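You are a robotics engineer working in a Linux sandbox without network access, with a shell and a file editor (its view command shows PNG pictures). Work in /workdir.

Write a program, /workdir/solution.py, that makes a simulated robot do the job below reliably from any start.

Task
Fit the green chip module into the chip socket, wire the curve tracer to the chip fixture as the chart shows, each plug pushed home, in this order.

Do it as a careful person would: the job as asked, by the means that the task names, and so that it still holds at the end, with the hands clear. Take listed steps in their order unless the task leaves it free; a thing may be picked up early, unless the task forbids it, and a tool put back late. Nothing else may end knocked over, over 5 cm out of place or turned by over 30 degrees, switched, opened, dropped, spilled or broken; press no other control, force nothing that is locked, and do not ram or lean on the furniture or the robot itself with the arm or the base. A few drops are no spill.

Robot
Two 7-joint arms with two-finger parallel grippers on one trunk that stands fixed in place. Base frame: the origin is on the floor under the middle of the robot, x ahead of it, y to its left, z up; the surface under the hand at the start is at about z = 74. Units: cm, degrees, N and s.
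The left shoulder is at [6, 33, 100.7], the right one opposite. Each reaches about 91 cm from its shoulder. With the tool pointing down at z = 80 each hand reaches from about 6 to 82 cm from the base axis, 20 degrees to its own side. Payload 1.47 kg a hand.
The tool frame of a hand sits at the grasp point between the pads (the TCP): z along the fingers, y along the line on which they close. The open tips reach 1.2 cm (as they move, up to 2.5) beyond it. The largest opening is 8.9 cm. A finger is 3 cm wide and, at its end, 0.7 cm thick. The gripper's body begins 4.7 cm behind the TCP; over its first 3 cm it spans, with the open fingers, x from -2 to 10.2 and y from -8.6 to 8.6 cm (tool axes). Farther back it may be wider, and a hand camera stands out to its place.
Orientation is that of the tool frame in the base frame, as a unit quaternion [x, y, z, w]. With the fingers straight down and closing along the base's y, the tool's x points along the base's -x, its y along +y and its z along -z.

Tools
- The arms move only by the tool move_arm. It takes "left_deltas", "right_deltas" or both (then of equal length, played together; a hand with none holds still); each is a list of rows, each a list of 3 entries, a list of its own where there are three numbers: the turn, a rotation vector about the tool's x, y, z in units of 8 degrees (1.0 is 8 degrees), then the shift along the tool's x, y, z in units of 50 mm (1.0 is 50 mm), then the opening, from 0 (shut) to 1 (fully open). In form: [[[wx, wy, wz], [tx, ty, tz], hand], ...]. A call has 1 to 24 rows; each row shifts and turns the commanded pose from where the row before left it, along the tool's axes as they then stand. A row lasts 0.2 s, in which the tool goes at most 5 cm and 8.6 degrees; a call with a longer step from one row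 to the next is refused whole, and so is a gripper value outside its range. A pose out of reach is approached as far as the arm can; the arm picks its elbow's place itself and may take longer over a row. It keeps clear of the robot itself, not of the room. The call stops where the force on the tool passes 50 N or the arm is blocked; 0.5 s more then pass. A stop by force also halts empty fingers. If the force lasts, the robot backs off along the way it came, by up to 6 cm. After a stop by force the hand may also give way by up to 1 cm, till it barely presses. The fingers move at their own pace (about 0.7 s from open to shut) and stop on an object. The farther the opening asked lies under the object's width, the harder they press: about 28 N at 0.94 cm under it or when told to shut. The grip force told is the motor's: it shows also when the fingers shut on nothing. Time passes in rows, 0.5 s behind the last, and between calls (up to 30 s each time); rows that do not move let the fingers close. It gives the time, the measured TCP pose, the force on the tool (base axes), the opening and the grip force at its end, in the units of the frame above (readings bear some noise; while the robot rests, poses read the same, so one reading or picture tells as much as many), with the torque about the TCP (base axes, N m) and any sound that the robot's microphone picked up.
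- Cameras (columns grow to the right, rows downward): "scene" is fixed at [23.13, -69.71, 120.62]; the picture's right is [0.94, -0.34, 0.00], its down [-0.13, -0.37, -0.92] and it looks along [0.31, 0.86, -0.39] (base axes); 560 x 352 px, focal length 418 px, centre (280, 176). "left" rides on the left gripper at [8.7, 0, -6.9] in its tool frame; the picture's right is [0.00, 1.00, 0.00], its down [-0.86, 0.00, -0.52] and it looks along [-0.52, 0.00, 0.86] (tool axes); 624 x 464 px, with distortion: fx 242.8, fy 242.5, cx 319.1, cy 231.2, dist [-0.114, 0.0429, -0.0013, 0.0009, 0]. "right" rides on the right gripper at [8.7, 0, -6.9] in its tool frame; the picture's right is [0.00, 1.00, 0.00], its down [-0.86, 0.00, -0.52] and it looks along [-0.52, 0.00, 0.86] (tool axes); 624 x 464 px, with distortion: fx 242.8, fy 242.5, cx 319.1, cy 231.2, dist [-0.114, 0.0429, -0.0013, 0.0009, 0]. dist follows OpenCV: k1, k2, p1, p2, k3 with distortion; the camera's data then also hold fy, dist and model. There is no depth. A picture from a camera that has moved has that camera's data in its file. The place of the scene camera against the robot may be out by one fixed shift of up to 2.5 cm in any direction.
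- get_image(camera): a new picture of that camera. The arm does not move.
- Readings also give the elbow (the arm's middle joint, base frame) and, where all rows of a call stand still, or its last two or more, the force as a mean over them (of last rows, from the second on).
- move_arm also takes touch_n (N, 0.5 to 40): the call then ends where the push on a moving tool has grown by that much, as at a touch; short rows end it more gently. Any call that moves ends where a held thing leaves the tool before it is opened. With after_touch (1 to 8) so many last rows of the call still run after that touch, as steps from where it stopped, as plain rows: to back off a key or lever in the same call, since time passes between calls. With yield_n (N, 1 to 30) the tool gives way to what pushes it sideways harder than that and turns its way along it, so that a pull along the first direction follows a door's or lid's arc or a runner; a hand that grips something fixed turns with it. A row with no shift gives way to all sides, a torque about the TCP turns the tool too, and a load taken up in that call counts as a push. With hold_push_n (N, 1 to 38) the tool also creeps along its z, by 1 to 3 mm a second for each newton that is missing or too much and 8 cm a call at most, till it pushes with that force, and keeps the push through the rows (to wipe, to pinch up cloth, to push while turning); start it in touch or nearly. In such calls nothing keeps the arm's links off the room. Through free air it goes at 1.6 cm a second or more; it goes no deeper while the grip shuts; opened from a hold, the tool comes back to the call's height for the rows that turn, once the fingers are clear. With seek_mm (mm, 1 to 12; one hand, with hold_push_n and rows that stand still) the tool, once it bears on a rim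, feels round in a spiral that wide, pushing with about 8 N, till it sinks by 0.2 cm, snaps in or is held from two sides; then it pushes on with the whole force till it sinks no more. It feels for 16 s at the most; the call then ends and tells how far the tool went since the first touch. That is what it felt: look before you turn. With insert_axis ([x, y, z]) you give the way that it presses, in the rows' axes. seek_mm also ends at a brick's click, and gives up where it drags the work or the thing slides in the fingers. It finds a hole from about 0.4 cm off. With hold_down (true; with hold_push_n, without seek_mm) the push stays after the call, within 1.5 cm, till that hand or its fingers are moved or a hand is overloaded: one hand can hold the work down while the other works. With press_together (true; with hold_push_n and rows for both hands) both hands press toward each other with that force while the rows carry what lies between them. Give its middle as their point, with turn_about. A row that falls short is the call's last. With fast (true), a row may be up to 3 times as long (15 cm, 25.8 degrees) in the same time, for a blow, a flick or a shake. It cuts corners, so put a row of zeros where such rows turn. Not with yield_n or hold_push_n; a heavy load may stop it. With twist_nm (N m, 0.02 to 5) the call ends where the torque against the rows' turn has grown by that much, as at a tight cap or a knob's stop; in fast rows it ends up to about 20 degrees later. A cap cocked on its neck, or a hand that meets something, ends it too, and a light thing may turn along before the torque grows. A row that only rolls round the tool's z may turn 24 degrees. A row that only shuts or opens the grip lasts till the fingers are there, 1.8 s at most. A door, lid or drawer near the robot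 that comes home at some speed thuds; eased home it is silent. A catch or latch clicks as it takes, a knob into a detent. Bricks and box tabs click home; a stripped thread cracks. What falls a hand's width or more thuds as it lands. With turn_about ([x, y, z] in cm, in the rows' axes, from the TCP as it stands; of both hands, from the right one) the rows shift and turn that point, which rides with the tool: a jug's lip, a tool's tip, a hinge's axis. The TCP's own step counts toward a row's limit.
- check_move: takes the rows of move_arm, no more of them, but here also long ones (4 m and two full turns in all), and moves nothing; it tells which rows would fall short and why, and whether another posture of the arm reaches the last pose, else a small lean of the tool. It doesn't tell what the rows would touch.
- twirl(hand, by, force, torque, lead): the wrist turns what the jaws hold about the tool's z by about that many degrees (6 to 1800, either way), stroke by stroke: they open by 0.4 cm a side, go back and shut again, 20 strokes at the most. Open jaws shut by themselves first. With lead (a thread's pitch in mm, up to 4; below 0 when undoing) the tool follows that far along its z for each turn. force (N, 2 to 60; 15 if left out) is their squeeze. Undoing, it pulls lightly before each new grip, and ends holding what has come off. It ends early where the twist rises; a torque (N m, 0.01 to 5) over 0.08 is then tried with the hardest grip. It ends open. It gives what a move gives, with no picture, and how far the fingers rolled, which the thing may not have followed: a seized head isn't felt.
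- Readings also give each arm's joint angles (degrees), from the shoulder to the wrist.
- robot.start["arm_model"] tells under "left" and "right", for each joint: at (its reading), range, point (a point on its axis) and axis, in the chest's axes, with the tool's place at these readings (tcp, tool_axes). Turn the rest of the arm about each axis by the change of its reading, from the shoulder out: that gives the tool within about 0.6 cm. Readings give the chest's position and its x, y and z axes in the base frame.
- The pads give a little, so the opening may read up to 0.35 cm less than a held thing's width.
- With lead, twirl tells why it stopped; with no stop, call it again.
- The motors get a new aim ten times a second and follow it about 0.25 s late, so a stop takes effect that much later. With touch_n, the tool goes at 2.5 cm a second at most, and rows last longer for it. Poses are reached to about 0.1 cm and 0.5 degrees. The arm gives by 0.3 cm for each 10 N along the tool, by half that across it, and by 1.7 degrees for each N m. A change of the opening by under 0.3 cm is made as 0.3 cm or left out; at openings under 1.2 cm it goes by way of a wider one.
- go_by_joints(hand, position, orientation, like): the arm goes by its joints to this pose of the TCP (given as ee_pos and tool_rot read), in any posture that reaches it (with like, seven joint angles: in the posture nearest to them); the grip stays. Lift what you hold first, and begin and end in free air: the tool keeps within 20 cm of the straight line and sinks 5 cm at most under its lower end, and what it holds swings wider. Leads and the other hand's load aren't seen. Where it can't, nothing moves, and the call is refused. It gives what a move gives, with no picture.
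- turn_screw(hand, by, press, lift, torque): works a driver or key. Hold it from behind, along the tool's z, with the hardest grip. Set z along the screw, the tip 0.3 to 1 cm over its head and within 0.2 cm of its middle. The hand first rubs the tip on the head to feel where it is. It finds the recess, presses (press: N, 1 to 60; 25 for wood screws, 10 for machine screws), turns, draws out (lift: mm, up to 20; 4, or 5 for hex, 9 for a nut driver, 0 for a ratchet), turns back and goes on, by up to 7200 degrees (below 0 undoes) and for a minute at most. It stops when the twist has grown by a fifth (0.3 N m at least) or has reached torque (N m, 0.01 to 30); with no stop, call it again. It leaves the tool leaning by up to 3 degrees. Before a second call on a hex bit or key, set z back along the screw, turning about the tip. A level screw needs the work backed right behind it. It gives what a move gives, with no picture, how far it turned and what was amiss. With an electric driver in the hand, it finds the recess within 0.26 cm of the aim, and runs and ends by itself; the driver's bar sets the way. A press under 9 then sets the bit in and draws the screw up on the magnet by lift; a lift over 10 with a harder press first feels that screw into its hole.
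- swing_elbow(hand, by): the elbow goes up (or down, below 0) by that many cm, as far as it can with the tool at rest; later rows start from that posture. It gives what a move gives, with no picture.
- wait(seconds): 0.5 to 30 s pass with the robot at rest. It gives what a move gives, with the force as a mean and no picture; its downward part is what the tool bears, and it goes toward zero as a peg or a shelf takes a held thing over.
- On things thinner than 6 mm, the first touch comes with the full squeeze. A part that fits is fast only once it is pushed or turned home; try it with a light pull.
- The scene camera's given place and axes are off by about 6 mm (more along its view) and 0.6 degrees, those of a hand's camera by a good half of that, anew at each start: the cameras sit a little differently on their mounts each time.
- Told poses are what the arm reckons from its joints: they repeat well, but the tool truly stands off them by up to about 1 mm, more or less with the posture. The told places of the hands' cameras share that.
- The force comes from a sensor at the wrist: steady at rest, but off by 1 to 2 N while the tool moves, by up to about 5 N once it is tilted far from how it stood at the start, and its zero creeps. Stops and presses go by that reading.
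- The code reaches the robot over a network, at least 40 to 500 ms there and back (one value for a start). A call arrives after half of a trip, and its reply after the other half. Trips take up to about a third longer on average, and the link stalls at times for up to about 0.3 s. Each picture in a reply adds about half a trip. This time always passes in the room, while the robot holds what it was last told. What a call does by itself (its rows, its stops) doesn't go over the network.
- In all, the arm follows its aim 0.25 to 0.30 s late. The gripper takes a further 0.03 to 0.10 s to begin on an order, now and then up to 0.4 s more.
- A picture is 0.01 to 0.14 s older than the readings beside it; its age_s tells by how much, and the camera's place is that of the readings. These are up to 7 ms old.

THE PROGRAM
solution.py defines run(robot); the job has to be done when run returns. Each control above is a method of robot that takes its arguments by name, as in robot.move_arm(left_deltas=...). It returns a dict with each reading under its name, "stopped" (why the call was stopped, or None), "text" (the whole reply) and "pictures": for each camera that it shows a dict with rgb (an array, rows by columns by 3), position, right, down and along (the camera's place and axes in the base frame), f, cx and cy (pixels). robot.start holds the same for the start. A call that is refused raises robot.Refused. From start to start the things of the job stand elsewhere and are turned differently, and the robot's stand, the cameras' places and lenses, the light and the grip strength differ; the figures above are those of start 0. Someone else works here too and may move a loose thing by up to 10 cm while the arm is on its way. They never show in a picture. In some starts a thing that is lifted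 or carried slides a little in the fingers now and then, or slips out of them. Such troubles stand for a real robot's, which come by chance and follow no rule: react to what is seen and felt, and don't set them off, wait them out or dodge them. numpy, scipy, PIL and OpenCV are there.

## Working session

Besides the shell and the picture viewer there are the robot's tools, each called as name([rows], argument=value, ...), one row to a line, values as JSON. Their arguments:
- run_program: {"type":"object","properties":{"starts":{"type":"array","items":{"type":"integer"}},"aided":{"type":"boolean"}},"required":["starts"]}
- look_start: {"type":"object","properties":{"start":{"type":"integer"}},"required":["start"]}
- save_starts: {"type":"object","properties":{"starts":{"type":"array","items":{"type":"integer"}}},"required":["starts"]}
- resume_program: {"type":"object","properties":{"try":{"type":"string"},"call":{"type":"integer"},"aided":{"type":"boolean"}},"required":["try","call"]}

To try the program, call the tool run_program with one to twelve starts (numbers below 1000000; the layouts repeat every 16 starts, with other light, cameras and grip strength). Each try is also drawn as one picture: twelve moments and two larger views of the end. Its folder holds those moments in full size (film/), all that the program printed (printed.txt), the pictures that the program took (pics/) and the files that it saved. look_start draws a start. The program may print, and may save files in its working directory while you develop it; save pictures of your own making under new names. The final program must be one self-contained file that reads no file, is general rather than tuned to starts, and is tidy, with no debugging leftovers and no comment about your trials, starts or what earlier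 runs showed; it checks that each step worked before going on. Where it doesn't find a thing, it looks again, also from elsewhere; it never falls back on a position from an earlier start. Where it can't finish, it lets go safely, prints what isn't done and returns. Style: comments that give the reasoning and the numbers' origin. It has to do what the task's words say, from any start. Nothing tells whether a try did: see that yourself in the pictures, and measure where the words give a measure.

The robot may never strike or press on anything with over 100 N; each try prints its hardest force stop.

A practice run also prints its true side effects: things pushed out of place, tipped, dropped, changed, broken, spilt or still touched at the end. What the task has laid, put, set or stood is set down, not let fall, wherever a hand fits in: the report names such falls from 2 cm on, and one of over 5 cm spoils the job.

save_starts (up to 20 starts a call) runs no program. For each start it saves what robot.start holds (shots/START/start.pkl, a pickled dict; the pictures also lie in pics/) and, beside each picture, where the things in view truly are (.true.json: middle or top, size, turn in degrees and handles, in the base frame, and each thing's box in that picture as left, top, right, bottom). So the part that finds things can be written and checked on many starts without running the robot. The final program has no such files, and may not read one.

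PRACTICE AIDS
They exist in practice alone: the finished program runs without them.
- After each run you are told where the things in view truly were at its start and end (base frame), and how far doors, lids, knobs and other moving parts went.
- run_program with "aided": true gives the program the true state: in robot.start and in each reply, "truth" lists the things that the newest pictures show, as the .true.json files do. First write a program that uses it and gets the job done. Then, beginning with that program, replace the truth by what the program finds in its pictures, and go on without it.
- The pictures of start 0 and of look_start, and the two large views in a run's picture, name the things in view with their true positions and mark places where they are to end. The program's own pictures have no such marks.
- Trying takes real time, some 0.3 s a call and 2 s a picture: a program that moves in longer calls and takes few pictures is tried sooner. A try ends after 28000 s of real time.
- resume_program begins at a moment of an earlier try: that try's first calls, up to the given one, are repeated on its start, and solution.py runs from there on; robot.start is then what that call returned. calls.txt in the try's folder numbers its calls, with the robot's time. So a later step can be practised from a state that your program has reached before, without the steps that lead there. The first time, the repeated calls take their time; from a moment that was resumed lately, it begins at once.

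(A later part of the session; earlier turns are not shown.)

```bash
cd /workdir; ./pv 036 148 12 14 15 18; cat src/30_things.py
```

```text
# ---------------------------------------------------------------- things on the table
BARREL = 1.2  # a plug: 1.5 pin, 3.0 barrel of this diameter, 1.0 strain relief
AXIS = TABLE + BARREL / 2
CHIP = np.array([3.4, 2.6, 1.6])  # the module's green body
SOCKET = np.array([4.25, 3.45, 0.6])  # the socket's rim, outside
SOCKET_BACK = 3.8  # its middle, behind the fixture's face


def local_white(image, step, size):
    """The white level round each cell, with everything narrower than `size` closed over."""
    level = cv2.GaussianBlur(image.max(-1), (0, 0), 0.1 / step)
    cells = round(size / step) | 1
    return np.maximum(cv2.morphologyEx(level, cv2.MORPH_CLOSE, np.ones((cells, cells))), 0.3)


def block(x0, x1, y0, y1, step=0.1):
    x, y = np.meshgrid(np.linspace(x0, x1, max(2, round((x1 - x0) / step) + 1)),
                       np.linspace(y0, y1, max(2, round((y1 - y0) / step) + 1)))
    return np.c_[x.ravel(), y.ravel()]


def both_sides(x0, x1, y0, y1):
    return np.r_[block(x0, x1, y0, y1), block(x0, x1, -y1, -y0)]


def border(half, near, far):
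    """Points in a band from `near` to `far` outside a rectangle (negative: inside)."""
    (a, b), keep = half, 0.3
    return np.r_[both_sides(keep - a, a - keep, b + near, b + far),
                 both_sides(keep - b, b - keep, a + near, a + far)[:, ::-1]]


def spread(pose, shifts, turns):
    """Poses (x, y, yaw) on a grid round one."""
    return np.stack(np.meshgrid(shifts, shifts, turns), -1).reshape(-1, 3) + pose


class TopView:
    """A picture laid flat on a level plane, sorted into colours, with hidden parts left out."""

    def __init__(self, view, boxes, middle, size, step=0.1):
        self.view, self.patch = view, level_patch(middle, *size, step)
        self.image = view.sample(self.patch.points)
        self.seen = view.sees(self.patch.points)
        for box in boxes:
            x, y, z = np.meshgrid([-0.2, box.depth + 30], np.array([-1, 1]) * (box.length / 2 + 0.2),
                                  [0, box.height + 0.1])
            self.hide(box.point(x, y, z).reshape(-1, 3))
            for index in box.plugged:
                x, y, z = np.meshgrid([0, -4.2], box.offsets[index] + np.array([-0.9, 0.9]),
                                      JACK_HEIGHT + np.array([-0.8, 0.8]))
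                self.hide(box.point(x, y, z).reshape(-1, 3))
        shade = local_white(self.image, step, 2.6)
        self.maps = {name: m * self.seen for name, m in colour_maps(self.image, shade).items()}
        busy = np.max(list(self.maps.values()), 0)
        self.bare = (self.seen & (busy < 0.45) & (self.image.min(-1) > 0.3)).astype(np.float32)

    def hide(self, corners):
        eye = self.view.origin
        scale = (eye[2] - self.patch.middle[2]) / np.maximum(eye[2] - corners[:, 2], 0.5)
        cells = self.patch.cell(eye + (corners - eye) * scale[:, None])
        covered = np.zeros(self.seen.shape, np.uint8)
        cv2.fillConvexPoly(covered, cv2.convexHull(np.round(cells).astype(np.int32)), 1)
        self.seen &= covered == 0

    def means(self, values, points, poses):
        """For each pose (x, y, yaw), the mean of a map over points given in that pose's frame."""
        poses = np.atleast_2d(poses)
        spin = np.exp(1j * np.radians(poses[:, 2:]))
        spots = (points @ [1, 1j]) * spin + (poses[:, :2] - self.patch.middle[:2]) @ [[1], [1j]]
        cells = np.stack([spots.real, spots.imag], -1) / self.patch.step + self.patch.half
        return cv2.remap(values, cells.astype(np.float32), None, cv2.INTER_LINEAR).mean(1)

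    def fit(self, terms, poses):
        """The pose near the given ones where a shape, [(map, points, weight)], fits best."""
        for shift, angle in ((0.12, 4.0), (0.05, 1.5), (0.02, 0.5), (0, 0)):
            scores = sum(w * self.means(values, points, poses) for values, points, w in terms)
            best = poses[np.argmax(scores)]
            poses = spread(best, np.arange(-2, 3) * shift, np.arange(-2, 3) * angle)
        return best, scores.max()

    def blobs(self, values, diameter, level):
        """Middles of the places where a disc of this diameter is filled to this level."""
        kernel = disc(diameter / self.patch.step).astype(np.float32)
        filled = cv2.filter2D(values, -1, kernel / kernel.sum())
        inside = (filled > level).astype(np.uint8)
        _, _, stats, middles = cv2.connectedComponentsWithStats(inside)
        return [self.patch.point(*middle) for stat, middle in zip(stats[1:], middles[1:])
                if stat[cv2.CC_STAT_AREA] * self.patch.step ** 2 < 14]

    def overhead(self, values, height):
        """All places where the things on a map may truly be, if they hang up to this high."""
        eye = self.view.origin
        scales = 1 - np.linspace(0, height, 10) / (eye[2] - self.patch.middle[2])
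        return np.max([cv2.warpAffine(values, cv2.getRotationMatrix2D(self.patch.cell(eye), 0, scale),
                                      values.shape[::-1]) for scale in scales], 0)

    def slant(self, pose):
        """How far an upright centimetre is spread along and across a thing at this pose."""
        sight = (at_height(pose, self.patch.middle[2]) - self.view.origin) @ turn("z", pose[2])
        return np.abs(sight[:2] / sight[2])


def find_plugs(top, colour):
    """Poses of the loose plugs of a colour, best first: the barrel's middle, the pin's heading."""
    own, found = top.maps[colour], []
    for middle in top.blobs(own, 0.9, 0.72):
        poses = spread([*middle[:2], 0], [-0.8, -0.4, 0, 0.4, 0.8], np.arange(0, 360, 12))
        half = np.array([1.5, 0.6])
        for _ in range(2):
            a, b = half
            pose, score = top.fit([(own, block(0.1 - a, a - 0.1, 0.05 - b, b - 0.05, 0.15), 1.0),
                                   (own, both_sides(-1.3, 1.3, b + 0.05, b + 0.45), -0.7),
                                   (own, block(a + 0.1, a + 0.9, -0.5, 0.5), -0.5),  # the bare pin
                                   (own, both_sides(-a - 0.9, -a - 0.1, 0.45, 0.7), -0.3),
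                                   (own, block(-a - 1.5, -a - 0.2, -0.1, 0.1), 0.4)], poses)
            along, across = top.slant(pose)
            half, poses = np.array([1.5 + 0.45 * along, 0.6 * np.hypot(1, across)]), pose[None]
        on_table = top.means(top.bare, border(half, 0.5, 2.0), pose)[0] > 0.3
        if score > 0.8 and on_table and all(np.hypot(*(pose - p)[:2]) > 1 for _, p in found):
            found.append((score, pose))
    return [pose for _, pose in sorted(found, key=lambda item: -item[0])]


def stand_out(view, box, index, colour):
    """How far the barrel of the plug in a jack stands out from the panel; None without a plug."""
    patch = level_patch(box.jack(index) - 3 * heading(box.yaw), 7, 3, 0.05, box.yaw)
    own = colour_maps(view.sample(patch.points), 0.8)[colour]
    x, y = patch.u[0] - 3, np.abs(patch.v[:, 0])
    if own[y < 0.3][:, (x > -2.6) & (x < -1.4)].mean() < 0.6:
        return None
    # The barrel ends where the colour no longer reaches the sides of the strain relief.
    flanks = own[(y > 0.35) & (y < 0.6)].mean(0)
    step = np.convolve(flanks, np.repeat([1, -1], 14), "same")
    return -x[np.argmax(step * (x > -5.2) * (x < -2.2))]


def follow_cord(top, colour, plug):
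    """Poses a centimetre apart along the cord behind a plug, each heading back toward it."""
    pose = np.r_[plug[:2] - 2.0 * heading(plug[2])[:2], plug[2]]
    line, path = block(-2.2, -0.3, -0.1, 0.1), []
    for _ in range(50):
        poses = spread(pose, [0], np.arange(-50, 51, 5))
        # Looking 2 cm ahead, and a liking for straight on, carry the search across other cords.
        cover = top.means(top.maps[colour], line, poses)
        best = np.argmax(cover - np.abs(poses[:, 2] - pose[2]) / 500)
        if cover[best] < 0.25:
            break
        pose = poses[best] - np.r_[heading(poses[best, 2])[:2], 0]
        path.append(pose)
    return path


def find_chip(top):
    """The module's pose (yaw along its long side) in a top view at half its height, or None."""
    maps = colour_maps(top.image, local_white(top.image, top.patch.step, 6.0))
    green, black = np.clip(1.6 * maps["green"], 0, 1) * top.seen, maps["black"] * top.seen
    body = cv2.morphologyEx(np.clip(green + black, 0, 1), cv2.MORPH_CLOSE, disc(0.6 / top.patch.step))
    best = (1.1, None)
    for middle in top.blobs(body, 2.2, 0.8):
        # Its upper face appears displaced away from the camera: a black chip between green ends.
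        sight = middle - top.view.origin
        lid = np.r_[sight[:2] * 0.6 * CHIP[2] / -sight[2], 0]
        for yaw in range(0, 180, 30):
            pose, shifts = np.array([*middle[:2], yaw]), np.arange(-2, 3) * 0.3
            for _ in range(2):
                half = (CHIP[:2] + CHIP[2] * top.slant(pose)) / 2
                inside, outside = border(half, -0.3, 0), border(half, 0, 0.3)
                pose, fit = top.fit([(body, inside, 0.6), (green, inside, 0.4), (green, outside, -0.7),
                                     (body, outside, -0.3)], spread(pose, shifts, [-10, 0, 10]))
                shifts = [0]
            ends = min(top.means(green, block(1.2 * end, 1.5 * end, -0.9, 0.9), pose + lid)[0]
                       for end in (-1, 1))
            chip = top.means(black, block(-0.8, 0.8, -0.6, 0.6), pose + lid)[0]
            score = fit + min(ends, 0.4) + min(chip, 0.4)
            if score > best[0]:
                best = (score, pose)
    return best[1]


def chip_in_socket(view, fixture):
    """Whether the part of the module that stands above the rim shows squarely over the socket."""
    middle = fixture.point(SOCKET_BACK, 0, fixture.height + (SOCKET[2] + CHIP[2]) / 2)
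    top = TopView(view, [], middle, (12, 12), 0.05)
    green, start = top.maps["green"], [*middle[:2], fixture.yaw]
    half = (CHIP[:2] + (CHIP[2] - SOCKET[2]) * top.slant(start)) / 2
    pose, score = top.fit([(green, border(half, -0.3, 0), 1.0), (green, border(half, 0.3, 0.6), -1.0)],
                          spread(start, np.arange(-3, 4) * 0.2, [0]))
    note("chip seated?", score, pose - start)
    return score > 0.5 and np.hypot(*(pose - start)[:2]) < 0.6


def chip_on_fixture(view, fixture):
    """A top view of the fixture and the pose of the module if it lies there, else None."""
    top = TopView(view, [], fixture.point(fixture.depth / 2, 0, fixture.height + CHIP[2] / 2), (16, 34), 0.08)
    top.seen &= fixture.distance(top.patch.points) < 1.6
    return top, find_chip(top)


def find_socket(view, fixture):
    """The socket's pose from above: a rectangle in the navy top that has no blue in it."""
    middle = fixture.point(SOCKET_BACK, 0, fixture.height + SOCKET[2] / 2)
    top = TopView(view, [], middle, (12, 12), 0.04)
    tint = (top.image[..., 2] - top.image[..., 0]) / (top.image[..., 2] + 0.05)
    plain = np.clip((0.42 - tint) / 0.3, 0, 1) * np.clip((0.6 - top.image[..., 2]) / 0.2, 0, 1)
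    start = np.array([*middle[:2], fixture.yaw])
    half = (SOCKET[:2] + SOCKET[2] * top.slant(start)) / 2
    pose, score = top.fit([(plain, border(half, -0.3, 0), 1.0), (plain, border(half, 0, 0.3), -1.0)],
                          spread(start, np.arange(-4, 5) * 0.2, [0]))
    return pose if score > 0.35 else None


# ---------------------------------------------------------------- the chart
def chart_row(values, patch):
    """The two dots (cells) of the chart's line in one colour, or None."""
    small, large = (np.hypot(*np.mgrid[-14:15, -14:15]) * patch.step < r for r in (0.7, 1.6))
    halo = large & (np.hypot(*np.mgrid[-14:15, -14:15]) * patch.step > 1.2)
    roundness = cv2.filter2D(values, -1, (small / small.sum() - halo / halo.sum()).astype(np.float32))
    dots = np.argwhere((roundness > 0.45) & (roundness == cv2.dilate(roundness, disc(11))))[:, ::-1]
    thick, best = cv2.dilate(values, disc(5)), (0.75, None)
    for left in dots:
        for right in dots:
            run, rise = (right - left) * patch.step
            if 14 < run < 27 and abs(rise) < 0.25 * run:
                cols, rows = np.round(np.linspace(left, right, 40)).astype(int).T
                beside = values[np.clip(rows + [[-7], [7]], 0, len(values) - 1), cols]
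                score = (np.percentile(thick[rows, cols], 15) - beside.mean(1).max()
                         + min(roundness[left[1], left[0]], roundness[right[1], right[0]]))
                if score > best[0]:
                    best = (score, np.array([left, right], float))
    return best[1]


def read_chart(view, face_view, fixture):
    """[(colour, fixture jack index)] in the chart's order from the top, or None.

    Each row is a line in the lead's colour, from the tracer's jack of that colour to a digit.
    The fixture's jacks are numbered in the same type, so its face supplies the samples.
    """
    # The chart leans back by some 35 degrees, about 23 cm behind the fixture's face.
    patch = Patch(fixture.point(23, -5, 12), heading(-90), turn("y", 35) @ -UP, 80, 44, 0.12)
    image = view.sample(patch.points)
    shade = local_white(image, patch.step, 3.2)
    rows = {name: chart_row(values * view.sees(patch.points), patch)
            for name, values in colour_maps(image, shade).items()}
    if any(row is None for row in rows.values()):
        return None
    order = sorted(rows, key=lambda name: rows[name][1, 1])
    down = (rows[order[-1]][1] - rows[order[0]][1]) / (len(order) - 1)
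    ink, likeness = 1 - image.mean(-1) / shade, []
    for name in order:
        left, right = rows[name]
        # On the sheet a digit is 0.245 of the line's length past its end and rows are 0.172 of
        # it apart. Cut out at this scale, it is as large as those on the fixture at 0.05 cm.
        axes = np.c_[(right - left) / 240, down / 0.172 / 240]
        corner = right + 0.245 * (right - left) - axes @ [28, 28]
        digit = cv2.warpAffine(ink, np.c_[axes, corner], (57, 57),
                               flags=cv2.INTER_CUBIC | cv2.WARP_INVERSE_MAP)
        likeness.append([])
        for offset in fixture.offsets:
            sample = Patch(fixture.point(0, offset, fixture.ring_height + 2.1),
                           heading(fixture.yaw - 90), -UP, 1.7, 2.0, 0.05)
            sample = cv2.GaussianBlur(face_view.sample(sample.points).min(-1), (0, 0), 1.0)
            likeness[-1].append(cv2.matchTemplate(digit, sample, cv2.TM_CCOEFF_NORMED).max())
    likeness = np.array(likeness)
    _, jacks = linear_sum_assignment(-likeness)
    if (jacks != likeness.argmax(1)).any() or likeness.max(1).min() < 0.75:
        return None
    return list(zip(order, jacks.tolist()))
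```

View /workdir/v/p.png

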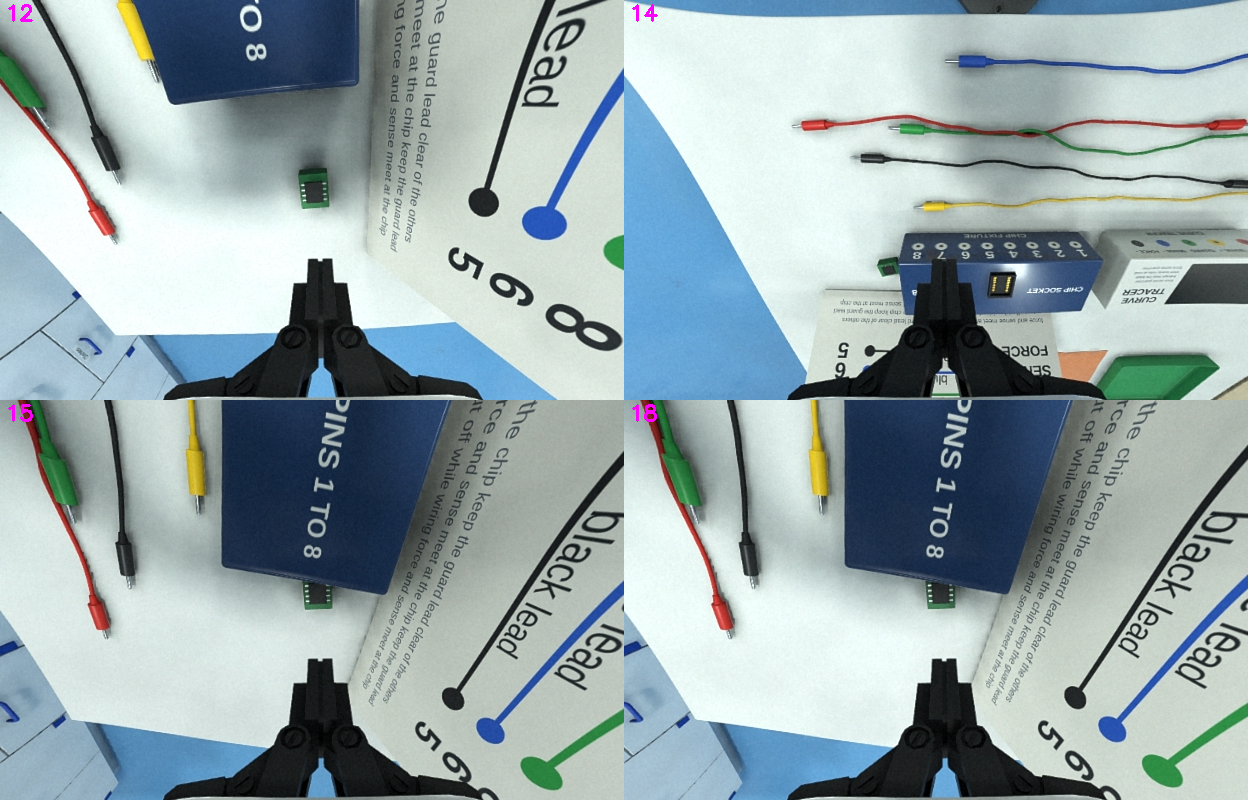

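```bash
cd /workdir; cat src/10_geometry.py src/40_hand.py; ls runs | tail -5; ls runs/*036*/ | head -30
```

```text
"""Fits the chip module into its socket, then wires the curve tracer to the fixture by the chart.

Everything is found with the hand cameras. There is no depth, but the table's height and the
sizes of the equipment are known, so a picture is laid flat on the plane in which a thing must
lie. The left hand works at the tracer, the right one at the fixture:

1. Each hand finds its box by the rings round the jacks, and calibrates its camera on them.
2. The right hand reads the chart, sets the module into the socket and presses it down.
3. Each plug is pinched from above, felt into its jack and twisted home until it snaps.
4. Each step is looked over afterwards, and done again if it did not hold.

Lengths are in centimetres, angles in degrees and forces in newtons, in the robot's base frame.
"""
from contextlib import contextmanager
from itertools import cycle, product

import cv2
import numpy as np
from scipy.optimize import least_squares, linear_sum_assignment
from scipy.spatial.transform import Rotation

# ---------------------------------------------------------------- geometry
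UP = np.array([0.0, 0.0, 1.0])
DOWN = np.diag([-1.0, 1.0, -1.0])  # tool axes: fingers down, closing along y
TABLE = 74.0


def turn(axis, degrees):
    return Rotation.from_euler(axis, degrees, degrees=True).as_matrix()


def tool(yaw, pitch=0.0, roll=0.0):
    """Tool axes for a heading. The heading is where the tool's -x points, as does a held pin.

    Pitch swings the fingers toward the heading, roll swings them to its left.
    """
    return turn("z", yaw) @ turn("x", roll) @ turn("y", -pitch) @ DOWN


def heading(yaw):
    return turn("z", yaw)[:, 0]


def bearing(vector):
    return float(np.degrees(np.arctan2(vector[1], vector[0])))


def wrap(degrees, low=-180.0):
    return (degrees - low) % 360.0 + low


def at_height(point, z):
    return np.array([point[0], point[1], z], float)


def disc(diameter):
    size = int(round(diameter)) | 1
    return cv2.getStructuringElement(cv2.MORPH_ELLIPSE, (size, size))


def peak(score):
    """Column and row of a map's maximum, refined by a parabola, and its value."""
    row, col = np.unravel_index(np.argmax(score), score.shape)

    def refine(line, i):
        if not 0 < i < len(line) - 1:
            return float(i)
        a, b, c = line[i - 1:i + 2]
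        return i + 0.5 * (a - c) / min(a - 2 * b + c, -1e-9)

    return refine(score[row], col), refine(score[:, col], row), float(score[row, col])


class View:
    """A hand camera's picture with its pose. `mount` (shift, turn) corrects the told pose."""

    def __init__(self, picture, mount):
        self.rgb, self.mount = picture["rgb"], mount
        self.told_origin = np.array(picture["position"], float)
        self.told_axes = np.array([picture[k] for k in ("right", "down", "along")], float).T
        self.focal = np.array([picture["f"], picture.get("fy", picture["f"])])
        self.centre = np.array([picture["cx"], picture["cy"]])
        self.dist = np.array(picture.get("dist", [0.0] * 5), float)
        self.clear = np.ones(self.rgb.shape[:2], np.float32)  # 0 where the gripper is in the way
        # The table is white and fills most of a picture, so it gives the white balance.
        pixels = self.rgb[:260:3, ::3].reshape(-1, 3).astype(np.float32)
        pale = pixels[pixels.min(1) >= np.percentile(pixels.min(1), 70)]
        self.image = self.rgb.astype(np.float32) / np.median(pale, axis=0)

    @property
    def origin(self):
        return self.told_origin + self.told_axes @ self.mount[:3]

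    @property
    def axes(self):
        return self.told_axes @ Rotation.from_rotvec(self.mount[3:]).as_matrix()

    def project(self, points):
        local = (np.asarray(points) - self.origin) @ self.axes
        depth = np.maximum(local[..., 2], 1e-3)
        x, y = np.clip(local[..., 0] / depth, -3, 3), np.clip(local[..., 1] / depth, -3, 3)
        k1, k2, p1, p2, k3 = self.dist
        r2 = x * x + y * y
        radial = 1 + r2 * (k1 + r2 * (k2 + r2 * k3))
        bent = [x * radial + 2 * p1 * x * y + p2 * (r2 + 2 * x * x),
                y * radial + 2 * p2 * x * y + p1 * (r2 + 2 * y * y)]
        return np.stack(bent, -1) * self.focal + self.centre

    def sample(self, points, image=None):
        """Colours (or values of `image`) at a 2D array of points; 0 outside the picture."""
        pixels = self.project(points).astype(np.float32)
        return cv2.remap(self.image if image is None else image, pixels, None, cv2.INTER_LINEAR)

    def sees(self, points):
        return self.sample(points, self.clear) > 0.99


class Patch:
    """A grid of points on a plane, for looking at that plane head-on in centimetres."""

    def __init__(self, middle, across, down, width, height, step):
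        self.across, self.down, self.step = np.asarray(across, float), np.asarray(down, float), step
        self.half = np.array([round(width / 2 / step), round(height / 2 / step)])
        self.middle = np.asarray(middle, float)
        self.u, self.v = np.meshgrid(*[np.arange(-n, n + 1) * step for n in self.half])
        self.points = self.middle + self.u[..., None] * self.across + self.v[..., None] * self.down

    def point(self, col, row):
        u, v = (np.array([col, row]) - self.half) * self.step
        return self.middle + u * self.across + v * self.down

    def cell(self, points):
        offset = np.asarray(points) - self.middle
        return np.stack([offset @ self.across, offset @ self.down], -1) / self.step + self.half


def level_patch(middle, width, height, step, yaw=0.0):
    return Patch(middle, heading(yaw), heading(yaw + 90), width, height, step)


# ---------------------------------------------------------------- a hand
FULL_OPENING = 8.89
# Two postures for a heading of 0. With the elbow out the last joint has room on the arm's own
# side; with the elbow forward the first joint has room to reach across.
ELBOW_OUT = [86.0, -51.0, -59.0, 138.5, -43.0, 78.0, -129.0]
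ELBOW_FORWARD = [30.0, 15.0, 0.0, 105.0, 0.0, 65.0, -150.0]
SOFT, HARD = 20.0, 35.0  # N for each cm of push asked: the arm's stiffness lies between these
TUG = 6.0  # N: more than a lead drags with, less than moves a box


class Stuck(Exception):
    """A step could not be done."""


class Link:
    """The way to the robot. It keeps the latest readings and counts the snaps that were heard."""

    def __init__(self, robot):
        self.robot, self.readings, self.snaps = robot, dict(robot.start), 0

    def ask(self, control, **arguments):
        reply = getattr(self.robot, control)(**arguments)
        self.snaps += "snap" in reply["text"].partition("heard:")[2]
        return reply

    def do(self, control, **arguments):
        self.readings.update(self.ask(control, **arguments))


def finger_reach(opening):
    """How far the tips stand beyond the TCP; they swing back as they open."""
    return float(np.interp(opening, [2.6, 4.0, 6.0, FULL_OPENING], [2.48, 2.39, 2.08, 1.2]))


def gripper_points(opening):
    """Points on the gripper's outline in the tool frame, measured on side views of it."""
    tip, pad = finger_reach(opening), opening / 2
    knuckle = np.array([5.2 + 0.42 * opening, -3.65 - 0.3 * opening])
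    points = [(x, pad + y, z) for x in (-1.5, 0, 1.5)
              for y, z in ((0, tip), (0.7, tip), (1.35, tip - 1), (1.35, -1))]
    points += [(x, y, z) for x in (-0.8, 0.8) for y, z in np.linspace([pad + 1.35, -1.2], knuckle, 6)]
    points += [(x, y, -4.7) for x in (-2.3, 2.6) for y in (0, 2.6, 5.2)]  # the body
    points += [(-3.1, 5.2, -9), (3.3, 5.2, -9), (-5.7, 1.8, -7.8)]
    points += [(7.0, 2.2, -7.7), (9.6, 2.2, -6.0), (10.8, 2.2, -8.0)]  # the camera
    points = np.array(points)
    return np.r_[points, points * [1, -1, 1]]


class Hand:
    """One arm with its gripper and camera. A pose is (position, yaw, pitch, roll), see tool()."""

    def __init__(self, link, name):
        self.link, self.readings, self.name = link, link.readings, name
        self.side = 1 if name == "left" else -1
        self.shoulder = np.array([6.0, 33.0 * self.side, 100.7])
        self.opening = min(self.width, FULL_OPENING)
        self.zero = np.zeros(3)  # what the force sensor reads while nothing touches
        self.mount = np.zeros(6)
        self.fingers = None  # where the shut fingers are in the picture

    @property
    def position(self):
        return np.array(self.readings[self.name + "_ee_pos"], float)

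    @property
    def axes(self):
        return Rotation.from_quat(self.readings[self.name + "_tool_rot"]).as_matrix()

    @property
    def load(self):
        return self.readings[self.name + "_contact_force"] - self.zero

    def tare(self):
        self.zero = self.zero + self.load

    @property
    def width(self):
        return self.readings[self.name + "_gripper_width"]

    @property
    def joints(self):
        return self.readings[self.name + "_joint angles"]

    @property
    def angles(self):
        """Yaw, pitch and roll. The last joint reads about -150 at a yaw of 0, and counts turns."""
        yaw, roll, pitch = Rotation.from_matrix(self.axes @ DOWN).as_euler("ZXY", degrees=True)
        return np.array([self.side * wrap(self.side * yaw, self.joints[6] + 150 - 180), -pitch, roll])

    def can_head(self, yaw):
        """Whether a heading keeps the last joint off its end stops, wherever on the table it is."""
        return -12 < wrap(self.side * yaw, -50) < 285

    def lean(self, position):
        """How many degrees the hand has to lean toward its shoulder to get to a place with room to
        spare. Upright it reaches 73 cm at z = 80, less higher up, and a degree adds 0.4 cm."""
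        stretch = np.hypot(*(position - self.shoulder)[:2]) + 0.25 * (position[2] - 80)
        return float(np.clip(3 * (stretch - 70), 0, 20))

    def path(self, poses, speed=4.5, swing=7.0):
        """(position, angles) from here through the poses, at most `speed` cm and `swing` degrees
        apart. A pose without angles keeps those before it. Turns keep off the last joint's stop."""
        path = [np.r_[self.position, self.angles]]
        for position, *angles in poses:
            if angles:
                angles = [self.side * wrap(self.side * angles[0], -50), *angles[1:], 0, 0][:3]
            goal = np.r_[position, angles or path[-1][3:]]
            change = goal - path[-1]
            count = np.ceil(max(np.linalg.norm(change[:3]) / speed, np.linalg.norm(change[3:]) / swing, 1))
            path += list(np.linspace(path[-1], goal, int(count) + 1)[1:])
        return [(pose[:3], pose[3:]) for pose in path]

    def rows(self, poses, *steps):
        path = [(position, tool(*angles)) for position, angles in self.path(poses, *steps)]
        return [[(Rotation.from_matrix(axes.T @ next_axes).as_rotvec(degrees=True) / 8).tolist(),
                 (axes.T @ (there - here) / 5).tolist(), self.opening / FULL_OPENING]
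                for (here, axes), (there, next_axes) in zip(path, path[1:])]

    def reaches(self, *poses):
        rows = self.rows(poses, 40, 40)[:24]
        return "fall short" not in self.link.ask("check_move", **{self.name + "_deltas": rows})["text"]

    def play(self, rows, **options):
        """Runs rows, 24 to a call. False if the robot stopped them."""
        for first in range(0, len(rows), 24):
            self.link.do("move_arm", **{self.name + "_deltas": rows[first:first + 24]}, **options)
            if self.readings["stopped"]:
                return False
        return True

    def move(self, *poses, speed=4.5, touch=None):
        """Goes through the poses, stopping at a push of `touch` newtons. True if it arrived."""
        options = {} if touch is None else {"touch_n": touch}
        return (self.play(self.rows(poses, speed), **options)
                and "out of reach" not in self.readings["text"])

    def shift(self, by, speed=4.5, touch=None):
        """Moves by this much without turning. It adds to whatever the arm is pushing with."""
        return self.move((self.position + by,), speed=speed, touch=touch)

    def press(self, load):
        """From a touch, pushes on until the tool bears about this load."""
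        for _ in range(10):
            lacking = load - self.load
            size = np.linalg.norm(lacking)
            if size < 4 or not self.shift(-lacking * min(1 / HARD, 0.6 / size), speed=0.3):
                break

    def feel_along(self, step):
        """A step that also gives way to the sideways load. The arm yields askew to a push, by half
        as much across it as along it, which would soon wedge a pin in its hole."""
        sideways = self.load - step * (self.load @ step) / (step @ step)
        return self.shift(step + np.clip(sideways / SOFT, -0.3, 0.3), speed=0.2)

    def hold(self, rows=1, **options):
        return self.play([[[0, 0, 0], [0, 0, 0], self.opening / FULL_OPENING]] * rows, **options)

    def grip(self, opening):
        self.opening = opening
        self.hold()

    def unwind(self, position, *angles, like=ELBOW_OUT):
        """Goes to a pose in free air by the joints, into a chosen posture. True if it could."""
        try:
            self.link.do("go_by_joints", hand=self.name, position=[float(v) for v in position], like=like,
                         orientation=Rotation.from_matrix(tool(*angles)).as_quat().tolist())
        except self.link.robot.Refused:
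            return False
        return True

    def look(self):
        view = View(self.link.ask("get_image", camera=self.name)["pictures"][self.name], self.mount)
        if self.fingers is not None:
            self.mask(view)
        return view

    def mask(self, view):
        # At the fingers a centimetre is 22 pixels; below row 385 come the knuckles and the body.
        wider = np.ones((7, 7 + 2 * round(12 * self.width)), np.uint8)
        view.clear = 1 - cv2.dilate(self.fingers, wider).astype(np.float32)
        view.clear[385:] = 0


036_start148
036_start149
036_start162
036_start163
036_start174
runs/036_start128/:
calls.txt
film
film.png
log.txt
p001.pkl
p002.pkl
p003.pkl
p004.pkl
p005.pkl
p006.pkl
p007.pkl
p008.pkl
p009.pkl
p010.pkl
p011.pkl
p012.pkl
p013.pkl
p014.pkl
p015.pkl
p016.pkl
p017.pkl
p018.pkl
p019.pkl
p020.pkl
p021.pkl
p022.pkl
p023.pkl
p024.pkl
p025.pkl
```

```bash
cd /workdir; cat mkres; cat dev/data.py; cat build.sh; ls dev; sed -n 1,60p src/20_boxes.py
```

```text
#!/usr/bin/env python3
# mkres run start pic experiment.py -> builds dev solution with restore(job)
import sys,pickle,base64,zlib,subprocess
run,s,n=map(int,sys.argv[1:4])
st=pickle.load(open(f'/workdir/runs/{run:03d}_start{s}/p{n:03d}.pkl','rb'))['state']
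st=dict(boxes=[(list(map(float,p)),d) for p,d in st['boxes']],hands={k:(list(map(float,v[0])),bytes(v[4])) for k,v in st['hands'].items()})
blob=base64.b64encode(zlib.compress(pickle.dumps(st))).decode()
open('/workdir/v/x.py','w').write(f'''
def restore(robot, chip=True):
    import base64, zlib
    job = Job(robot)
    st = _pk.loads(zlib.decompress(base64.b64decode("{blob}")))
    for b, (pose, plugged) in zip(job.boxes, st["boxes"]): b.pose, b.plugged = np.array(pose), plugged
    for h in job.hands:
        m, f = st["hands"][h.name]; h.mount[:] = m; h.fingers = np.unpackbits(np.frombuffer(f, np.uint8))[:464 * 624].reshape(464, 624)
    job.wiring = [("red", 1), ("yellow", 2), ("green", 7), ("blue", 5), ("black", 4)]; job.chip_fitted = chip
    return job
'''+open(sys.argv[4]).read())
subprocess.run(['./build.sh','dev','v/x.py'])
import sys,glob,pickle,numpy as np,cv2,importlib.util,os
sys.path.insert(0,'/workdir')
from mont import mont
np.set_printoptions(precision=2,suppress=True,linewidth=200)
def load(parts='*'):
    ns={'__name__':'sol'}
    src=''.join(open(f).read() for f in sorted(glob.glob('/workdir/src/[0-8]*.py')))
    exec(compile(src,'/workdir/v/_all.py','exec'),ns); open('/workdir/v/_all.py','w').write(src)
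    ns.pop('__name__'); return ns
RUNS={int(r.split('start')[1]):r for r in glob.glob('/workdir/runs/009_*')+glob.glob('/workdir/runs/010_*')}
def shot(s,name):
    f=glob.glob(f'{RUNS[s]}/snap_*_{name}.pkl')
    if not f: return None
    d=pickle.load(open(f[0],'rb')); return list(d['pictures'].values())[0],d['truth']
def truth(s):
    T={}
    for f in sorted(glob.glob(f'{RUNS[s]}/snap_*.pkl')):
        for t in pickle.load(open(f,'rb'))['truth']:
            L=T.setdefault(t['name'],[]); c=np.array(t.get('centre',t.get('top')))
            if not any(np.linalg.norm(c-np.array(o.get('centre',o.get('top'))))<2 for o in L): L.append(t)
    return T
def u8(a): return np.clip(a*200,0,255).astype(np.uint8)[...,::-1].copy() if a.ndim==3 else cv2.cvtColor(np.clip(a*200,0,255).astype(np.uint8),cv2.COLOR_GRAY2BGR)
def scene(ns,s):
    tp,fp,mounts,masks=pickle.load(open('/workdir/v/cal.pkl','rb'))[s]
    tr,fx=ns['make_boxes'](); tr.pose=tp; fx.pose=fp
    def view(name):
        sh=shot(s,name)
        if sh is None: return None
        h='L' if 'L' in name else 'R'; v=ns['View'](sh[0],mounts[h]); v.clear=masks[h]; return v
    return tr,fx,view
def ticks(im,p,every=1):
    for a in np.arange(-60,61,every):
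        c=int(round(a/p.step+p.half[0])); r=int(round(a/p.step+p.half[1])); n=10 if a%5==0 else 4
        if 0<=c<im.shape[1]: im[:n,c]=(255,0,255); im[::8,c]=(255,0,255) if a%5==0 else im[::8,c]
        if 0<=r<im.shape[0]: im[r,:n]=(255,0,255); im[r,::8]=(255,0,255) if a%5==0 else im[r,::8]
    return im
def pic(ns,run,s,n):
    d=pickle.load(open(f'/workdir/runs/{run:03d}_start{s}/p{n:03d}.pkl','rb')); p=dict(d['pic']); p['rgb']=cv2.imdecode(p['png'],1)[...,::-1].copy()
    boxes=ns['make_boxes']()
    for b,(pose,pl) in zip(boxes,d['state']['boxes']): b.pose=pose; b.plugged=pl
    mount,width,pos,axes,fing=d['state']['hands'][d['cam']][:5]
    v=ns['View'](p,mount)
    if fing is not None:
        class H: pass
        h=H(); h.fingers=np.unpackbits(fing).reshape(p['rgb'].shape[:2]); h.width=width; ns['Hand'].mask(h,v)
    v.truth=d['truth']; v.tcp=pos; v.tool=axes; v.width=width
    return v,boxes
#!/bin/bash
# build.sh [dev [experiment.py]]  -> solution.py
cd /workdir
if [ "$1" = dev ]; then cat src/[0-9]*.py dev/hook.py $2 > solution.py; else cat src/[0-9]*.py | python3 dev/strip_notes.py > solution.py; fi
python3 -m py_compile solution.py && wc -l solution.py
base0.py
data.py
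e_trap.py
geo.py
hook.py
kin.py
kin_test.py
m1.py
m2.py
prof.py
strip_notes.py
t_box.py
t_chip.py
t_chip3.py
t_col.py
t_dbg.py
t_end.py
t_glob.py
t_grasp.py
t_insp.py
t_layout.py
t_meas.py
t_near.py
t_prof.py
t_push.py
t_things.py
x_drag.py
x_free.py
x_jam.py
x_lift.py
x_rest.py
x_tip.py
# ---------------------------------------------------------------- colours
HUES = {"red": 1.0, "yellow": 48.0, "green": 135.0, "blue": 222.0}  # after white balance
COLOURS = ("red", "yellow", "green", "blue", "black")  # the tracer's jacks, left to right


def colour_maps(image, shade=1.0):
    """For each lead colour a map that runs from 0 (not it) to 1 (fully it).

    The plastics are about 0.6 to 0.8 saturated and black reflects a quarter of what the table
    does, so 0.5 falls about where a blurred edge truly lies. `shade` is the local white level.
    """
    hue, saturation, value = cv2.split(cv2.cvtColor(np.ascontiguousarray(image, np.float32),
                                                    cv2.COLOR_RGB2HSV))
    level = value / shade
    strength = np.clip((saturation - 0.1) / 0.48, 0, 1) * np.clip((level - 0.12) / 0.14, 0, 1)
    maps = {name: strength * np.clip((30 - np.abs(wrap(hue - centre))) / 12, 0, 1)
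            for name, centre in HUES.items()}
    maps["black"] = np.clip((0.78 - level) / 0.5, 0, 1) * np.clip((0.5 - saturation) / 0.2, 0, 1)
    return maps


# ---------------------------------------------------------------- the two boxes
RING = 0.88  # outer radius of the ring round a jack
JACK_HEIGHT = 4.2  # of the holes' axes, above the table


class Box:
    """An instrument with a row of jacks on its front. Its frame starts on the table under the
    middle of that face; x runs into the box, y to the left."""

    def __init__(self, name, jacks, pitch, ring_height, size, ring_colours=None):
        self.name, self.ring_colours = name, ring_colours
        self.offsets = ((jacks - 1) / 2 - np.arange(jacks)) * pitch
        self.ring_height = ring_height
        self.depth, self.length, self.height = size
        self.pose = None  # x, y, yaw
        self.plugged = {}  # jack index -> colour of the plug in it
        self.unsure = set()  # jacks whose plugs have neither snapped nor been seen to be home

    @property
    def yaw(self):
        return self.pose[2]

    def point(self, x, y, z):
        local = np.stack(np.broadcast_arrays(x, y, z), -1).astype(float)
        return local @ turn("z", self.yaw).T + at_height(self.pose, TABLE)

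    def local(self, points):
        return (np.asarray(points) - at_height(self.pose, TABLE)) @ turn("z", self.yaw)

    @property
    def free(self):
        return [index for index in range(len(self.offsets)) if index not in self.plugged]

    def ring(self, index):
        return self.point(0.0, self.offsets[index], self.ring_height)

    def jack(self, index):
        return self.point(0.0, self.offsets[index], JACK_HEIGHT)
```

```bash
cd /workdir; sed -n 248,274p src/50_job.py; sed -n 60,85p src/20_boxes.py; cat runs/036_start148/printed.txt | tail -5; sed -n 30,37p runs/036_start148/calls.txt; cat dev/hook.py
```

```text
        """Draws a thing away from a box with the shut fingers. Of its parts, [(point, radius)], they
        hook the first behind which they fit. True if they tried, or made room for it."""
        def gap(point):
            return min(box.distance(point) for box in self.boxes)

        for point, radius in sorted(parts, key=lambda part: gap(part[0]) < 1.4 + 2 * part[1]):
            if gap(point) < 1.4 + 2 * radius and self.shove(point, 2.2 + 2 * radius - gap(point)):
                return True
            out = np.array([gap(point + 0.1 * axis) - gap(point) for axis in np.eye(3)]) * [1, 1, 0]
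            out /= np.linalg.norm(out) + 1e-9
            # The lowest edge of the slanted fingertips comes down between box and thing.
            behind = min(1.1 + radius, gap(point) - 1.5)
            edge = at_height(point - behind * out, TABLE + 0.08)
            for roll in range(20, 46, 5):
                angles = (bearing(out) - 90 * hand.side, 0, -roll * hand.side)
                position = edge - tool(*angles) @ [0, 0.7 * hand.side, finger_reach(0)]
                if 0.6 < gap(point) < 5.5 and self.clearance(position, angles, 0) > 0.2:
                    note("rake", point, "gap", gap(point), radius, angles)
                    hand.opening = 0
                    self.travel(hand, position + 2 * UP, *angles)
                    if not hand.shift(position - hand.position, speed=0.4, touch=3):
                        hand.shift(0.1 * UP)
                    hand.shift(out * (6.4 - gap(edge + UP)), speed=0.5, touch=12)
                    hand.shift(1.5 * UP - 0.5 * out)
                    return True
        return False


    def distance(self, points):
        reach = np.array([self.depth, self.length, self.height]) / 2
        outside = np.abs(self.local(points) - reach * [1, 0, 1]) - reach
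        return np.linalg.norm(np.maximum(outside, 0), axis=-1) + np.minimum(outside.max(-1), 0)

    def ring_image(self, image):
        """A map in which the rings are bright and the panel round them dark."""
        if self.ring_colours is None:
            return image.min(-1)
        return -image.min(-1)


def search_box(view, box):
    """The pose of the box's row of free rings in a picture that faces it, or None."""
    grid = level_patch([62.0, 8.0, TABLE + box.ring_height], 60, 110, 0.2)
    circle = [np.array([0, np.cos(a), np.sin(a)]) for a in np.arange(6) * np.pi / 3]
    on = np.array([view.sample(grid.points + 0.6 * c) for c in circle])
    off = np.array([view.sample(grid.points + 1.2 * c) for c in circle])
    seen = view.sees(grid.points)
    if box.ring_colours is None:
        ring = np.sort(on.min(-1), 0)[1] - np.sort(off.min(-1), 0)[-2]
        scores = [np.clip(ring / 0.25, 0, 1) * seen] * len(box.offsets)
    else:
        ring = np.sort(off.min(-1), 0)[1] - np.sort(on.min(-1), 0)[-2]
        tint = colour_maps(on.mean(0), np.maximum(off.mean((0, -1)), 0.2))
Chart: red to jack 2, yellow to jack 3, green to jack 8, blue to jack 6, black to jack 5
Stopped: the chip module would not go into its socket
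Not done: the chip module into its socket; the red plug home into the curve tracer; the yellow plug home into the curve tracer; the green plug home into the curve tracer; the blue plug home into the curve tracer; the black plug home into the curve tracer; the red plug home into the chip fixture; the yellow plug home into the chip fixture; the green plug home into the chip fixture; the blue plug home into the chip fixture; the black plug home into the chip fixture
30 45.4 s move_arm
31 47.2 s move_arm
32 48.5 s move_arm
33 51.2 s move_arm
34 53.9 s move_arm
35 54.2 s get_image
36 56.5 s move_arm
37 56.9 s get_image


# ======================================================================== DEV ONLY
import builtins as _b, pickle as _pk, time as _tm, traceback as _tb, inspect as _ins
_log = open("log.txt", "w")
np.set_printoptions(precision=2, suppress=True, linewidth=200)
def note(*a): _b.print("  #", *a, file=_log, flush=True)
def print(*a): _b.print("PRINT", *a, file=_log, flush=True); _b.print(*a)
class _Proxy:
    def __init__(s, r): s._r = r; s.start = r.start; s.Refused = r.Refused; s.n = 0; s.k = 0; s.truth = r.start.get("truth"); s.t0 = _tm.time()
    def _who(s):
        return "/".join(f.function for f in _ins.stack(0)[2:9] if f.function not in ("play", "move", "call", "run", "_real_run", "<module>", "_run_code", "_run_module_as_main", "wire", "wire_box", "hold", "shift", "look", "ask", "do", "__enter__", "__exit__"))[:46]
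    def __getattr__(s, name):
        def call(**kw):
            s.k += 1
            try: r = getattr(s._r, name)(**kw)
            except s.Refused as e:
                note("REFUSED", name, e); raise
            if name == "get_image":
                s.n += 1; s.truth = r.get("truth"); cam = kw["camera"]; p = dict(r["pictures"][cam])
                p["png"] = cv2.imencode(".png", p.pop("rgb")[..., ::-1])[1]
                job = globals().get("_job")
                st = None if job is None else dict(boxes=[(b.pose, dict(b.plugged)) for b in job.boxes], hands={h.name: (h.mount.copy(), h.width, h.position, h.axes, None if h.fingers is None else np.packbits(h.fingers)) for h in job.hands})
                _pk.dump(dict(pic=p, cam=cam, truth=s.truth, state=st), open(f"p{s.n:03d}.pkl", "wb"))
                _b.print(f"{s.k} PIC {s.n} {cam} {s._who()}", file=_log, flush=True)
            elif name == "check_move":
                _b.print(s.k, "check", r["text"][:160].replace("\n", " "), file=_log, flush=True)
            else:
                h = kw.get("hand") or ("left" if "left_deltas" in kw else "right")
                o = {k: v for k, v in kw.items() if k not in ("left_deltas", "right_deltas", "hand", "like", "position", "orientation")}
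                ex = [l for l in r["text"].split("\n") if l and not l.startswith(("left_", "right_", "chest", "time_s"))]
                ex = " | ".join(l[:150] for l in ex if "as much as was asked" not in l and "joints allow a turn" not in l)
                _b.print(s.k, f"[{r['time_s']:.0f}/{_tm.time()-s.t0:.0f}]", h[0].upper(), s._who(), len(kw.get(h + "_deltas", [])), o or "", r[h + "_ee_pos"], "F", r[h + "_contact_force"], "w", r[h + "_gripper_width"], "j", [round(r[h + "_joint angles"][i]) for i in (0, 1, 2, 6)], "STOP" if r["stopped"] else "", ex, file=_log, flush=True)
            return r
        return call
_init = Job.__init__
def _init2(self, robot):
    global _job
    _init(self, robot); _job = self
Job.__init__ = _init2
_real_run = run
def run(robot):
    try: (globals().get("experiment") or _real_run)(_Proxy(robot))
    except Exception:
        _tb.print_exc(file=_log); _log.flush(); raise

def true_socket(job):
    px = job.left.link.robot
    if not globals().get("WATCH"): return ""
    job.left.look()
    return [t.get("top") or t.get("middle") for t in (px.truth or []) if "chip" in t["name"]]
```

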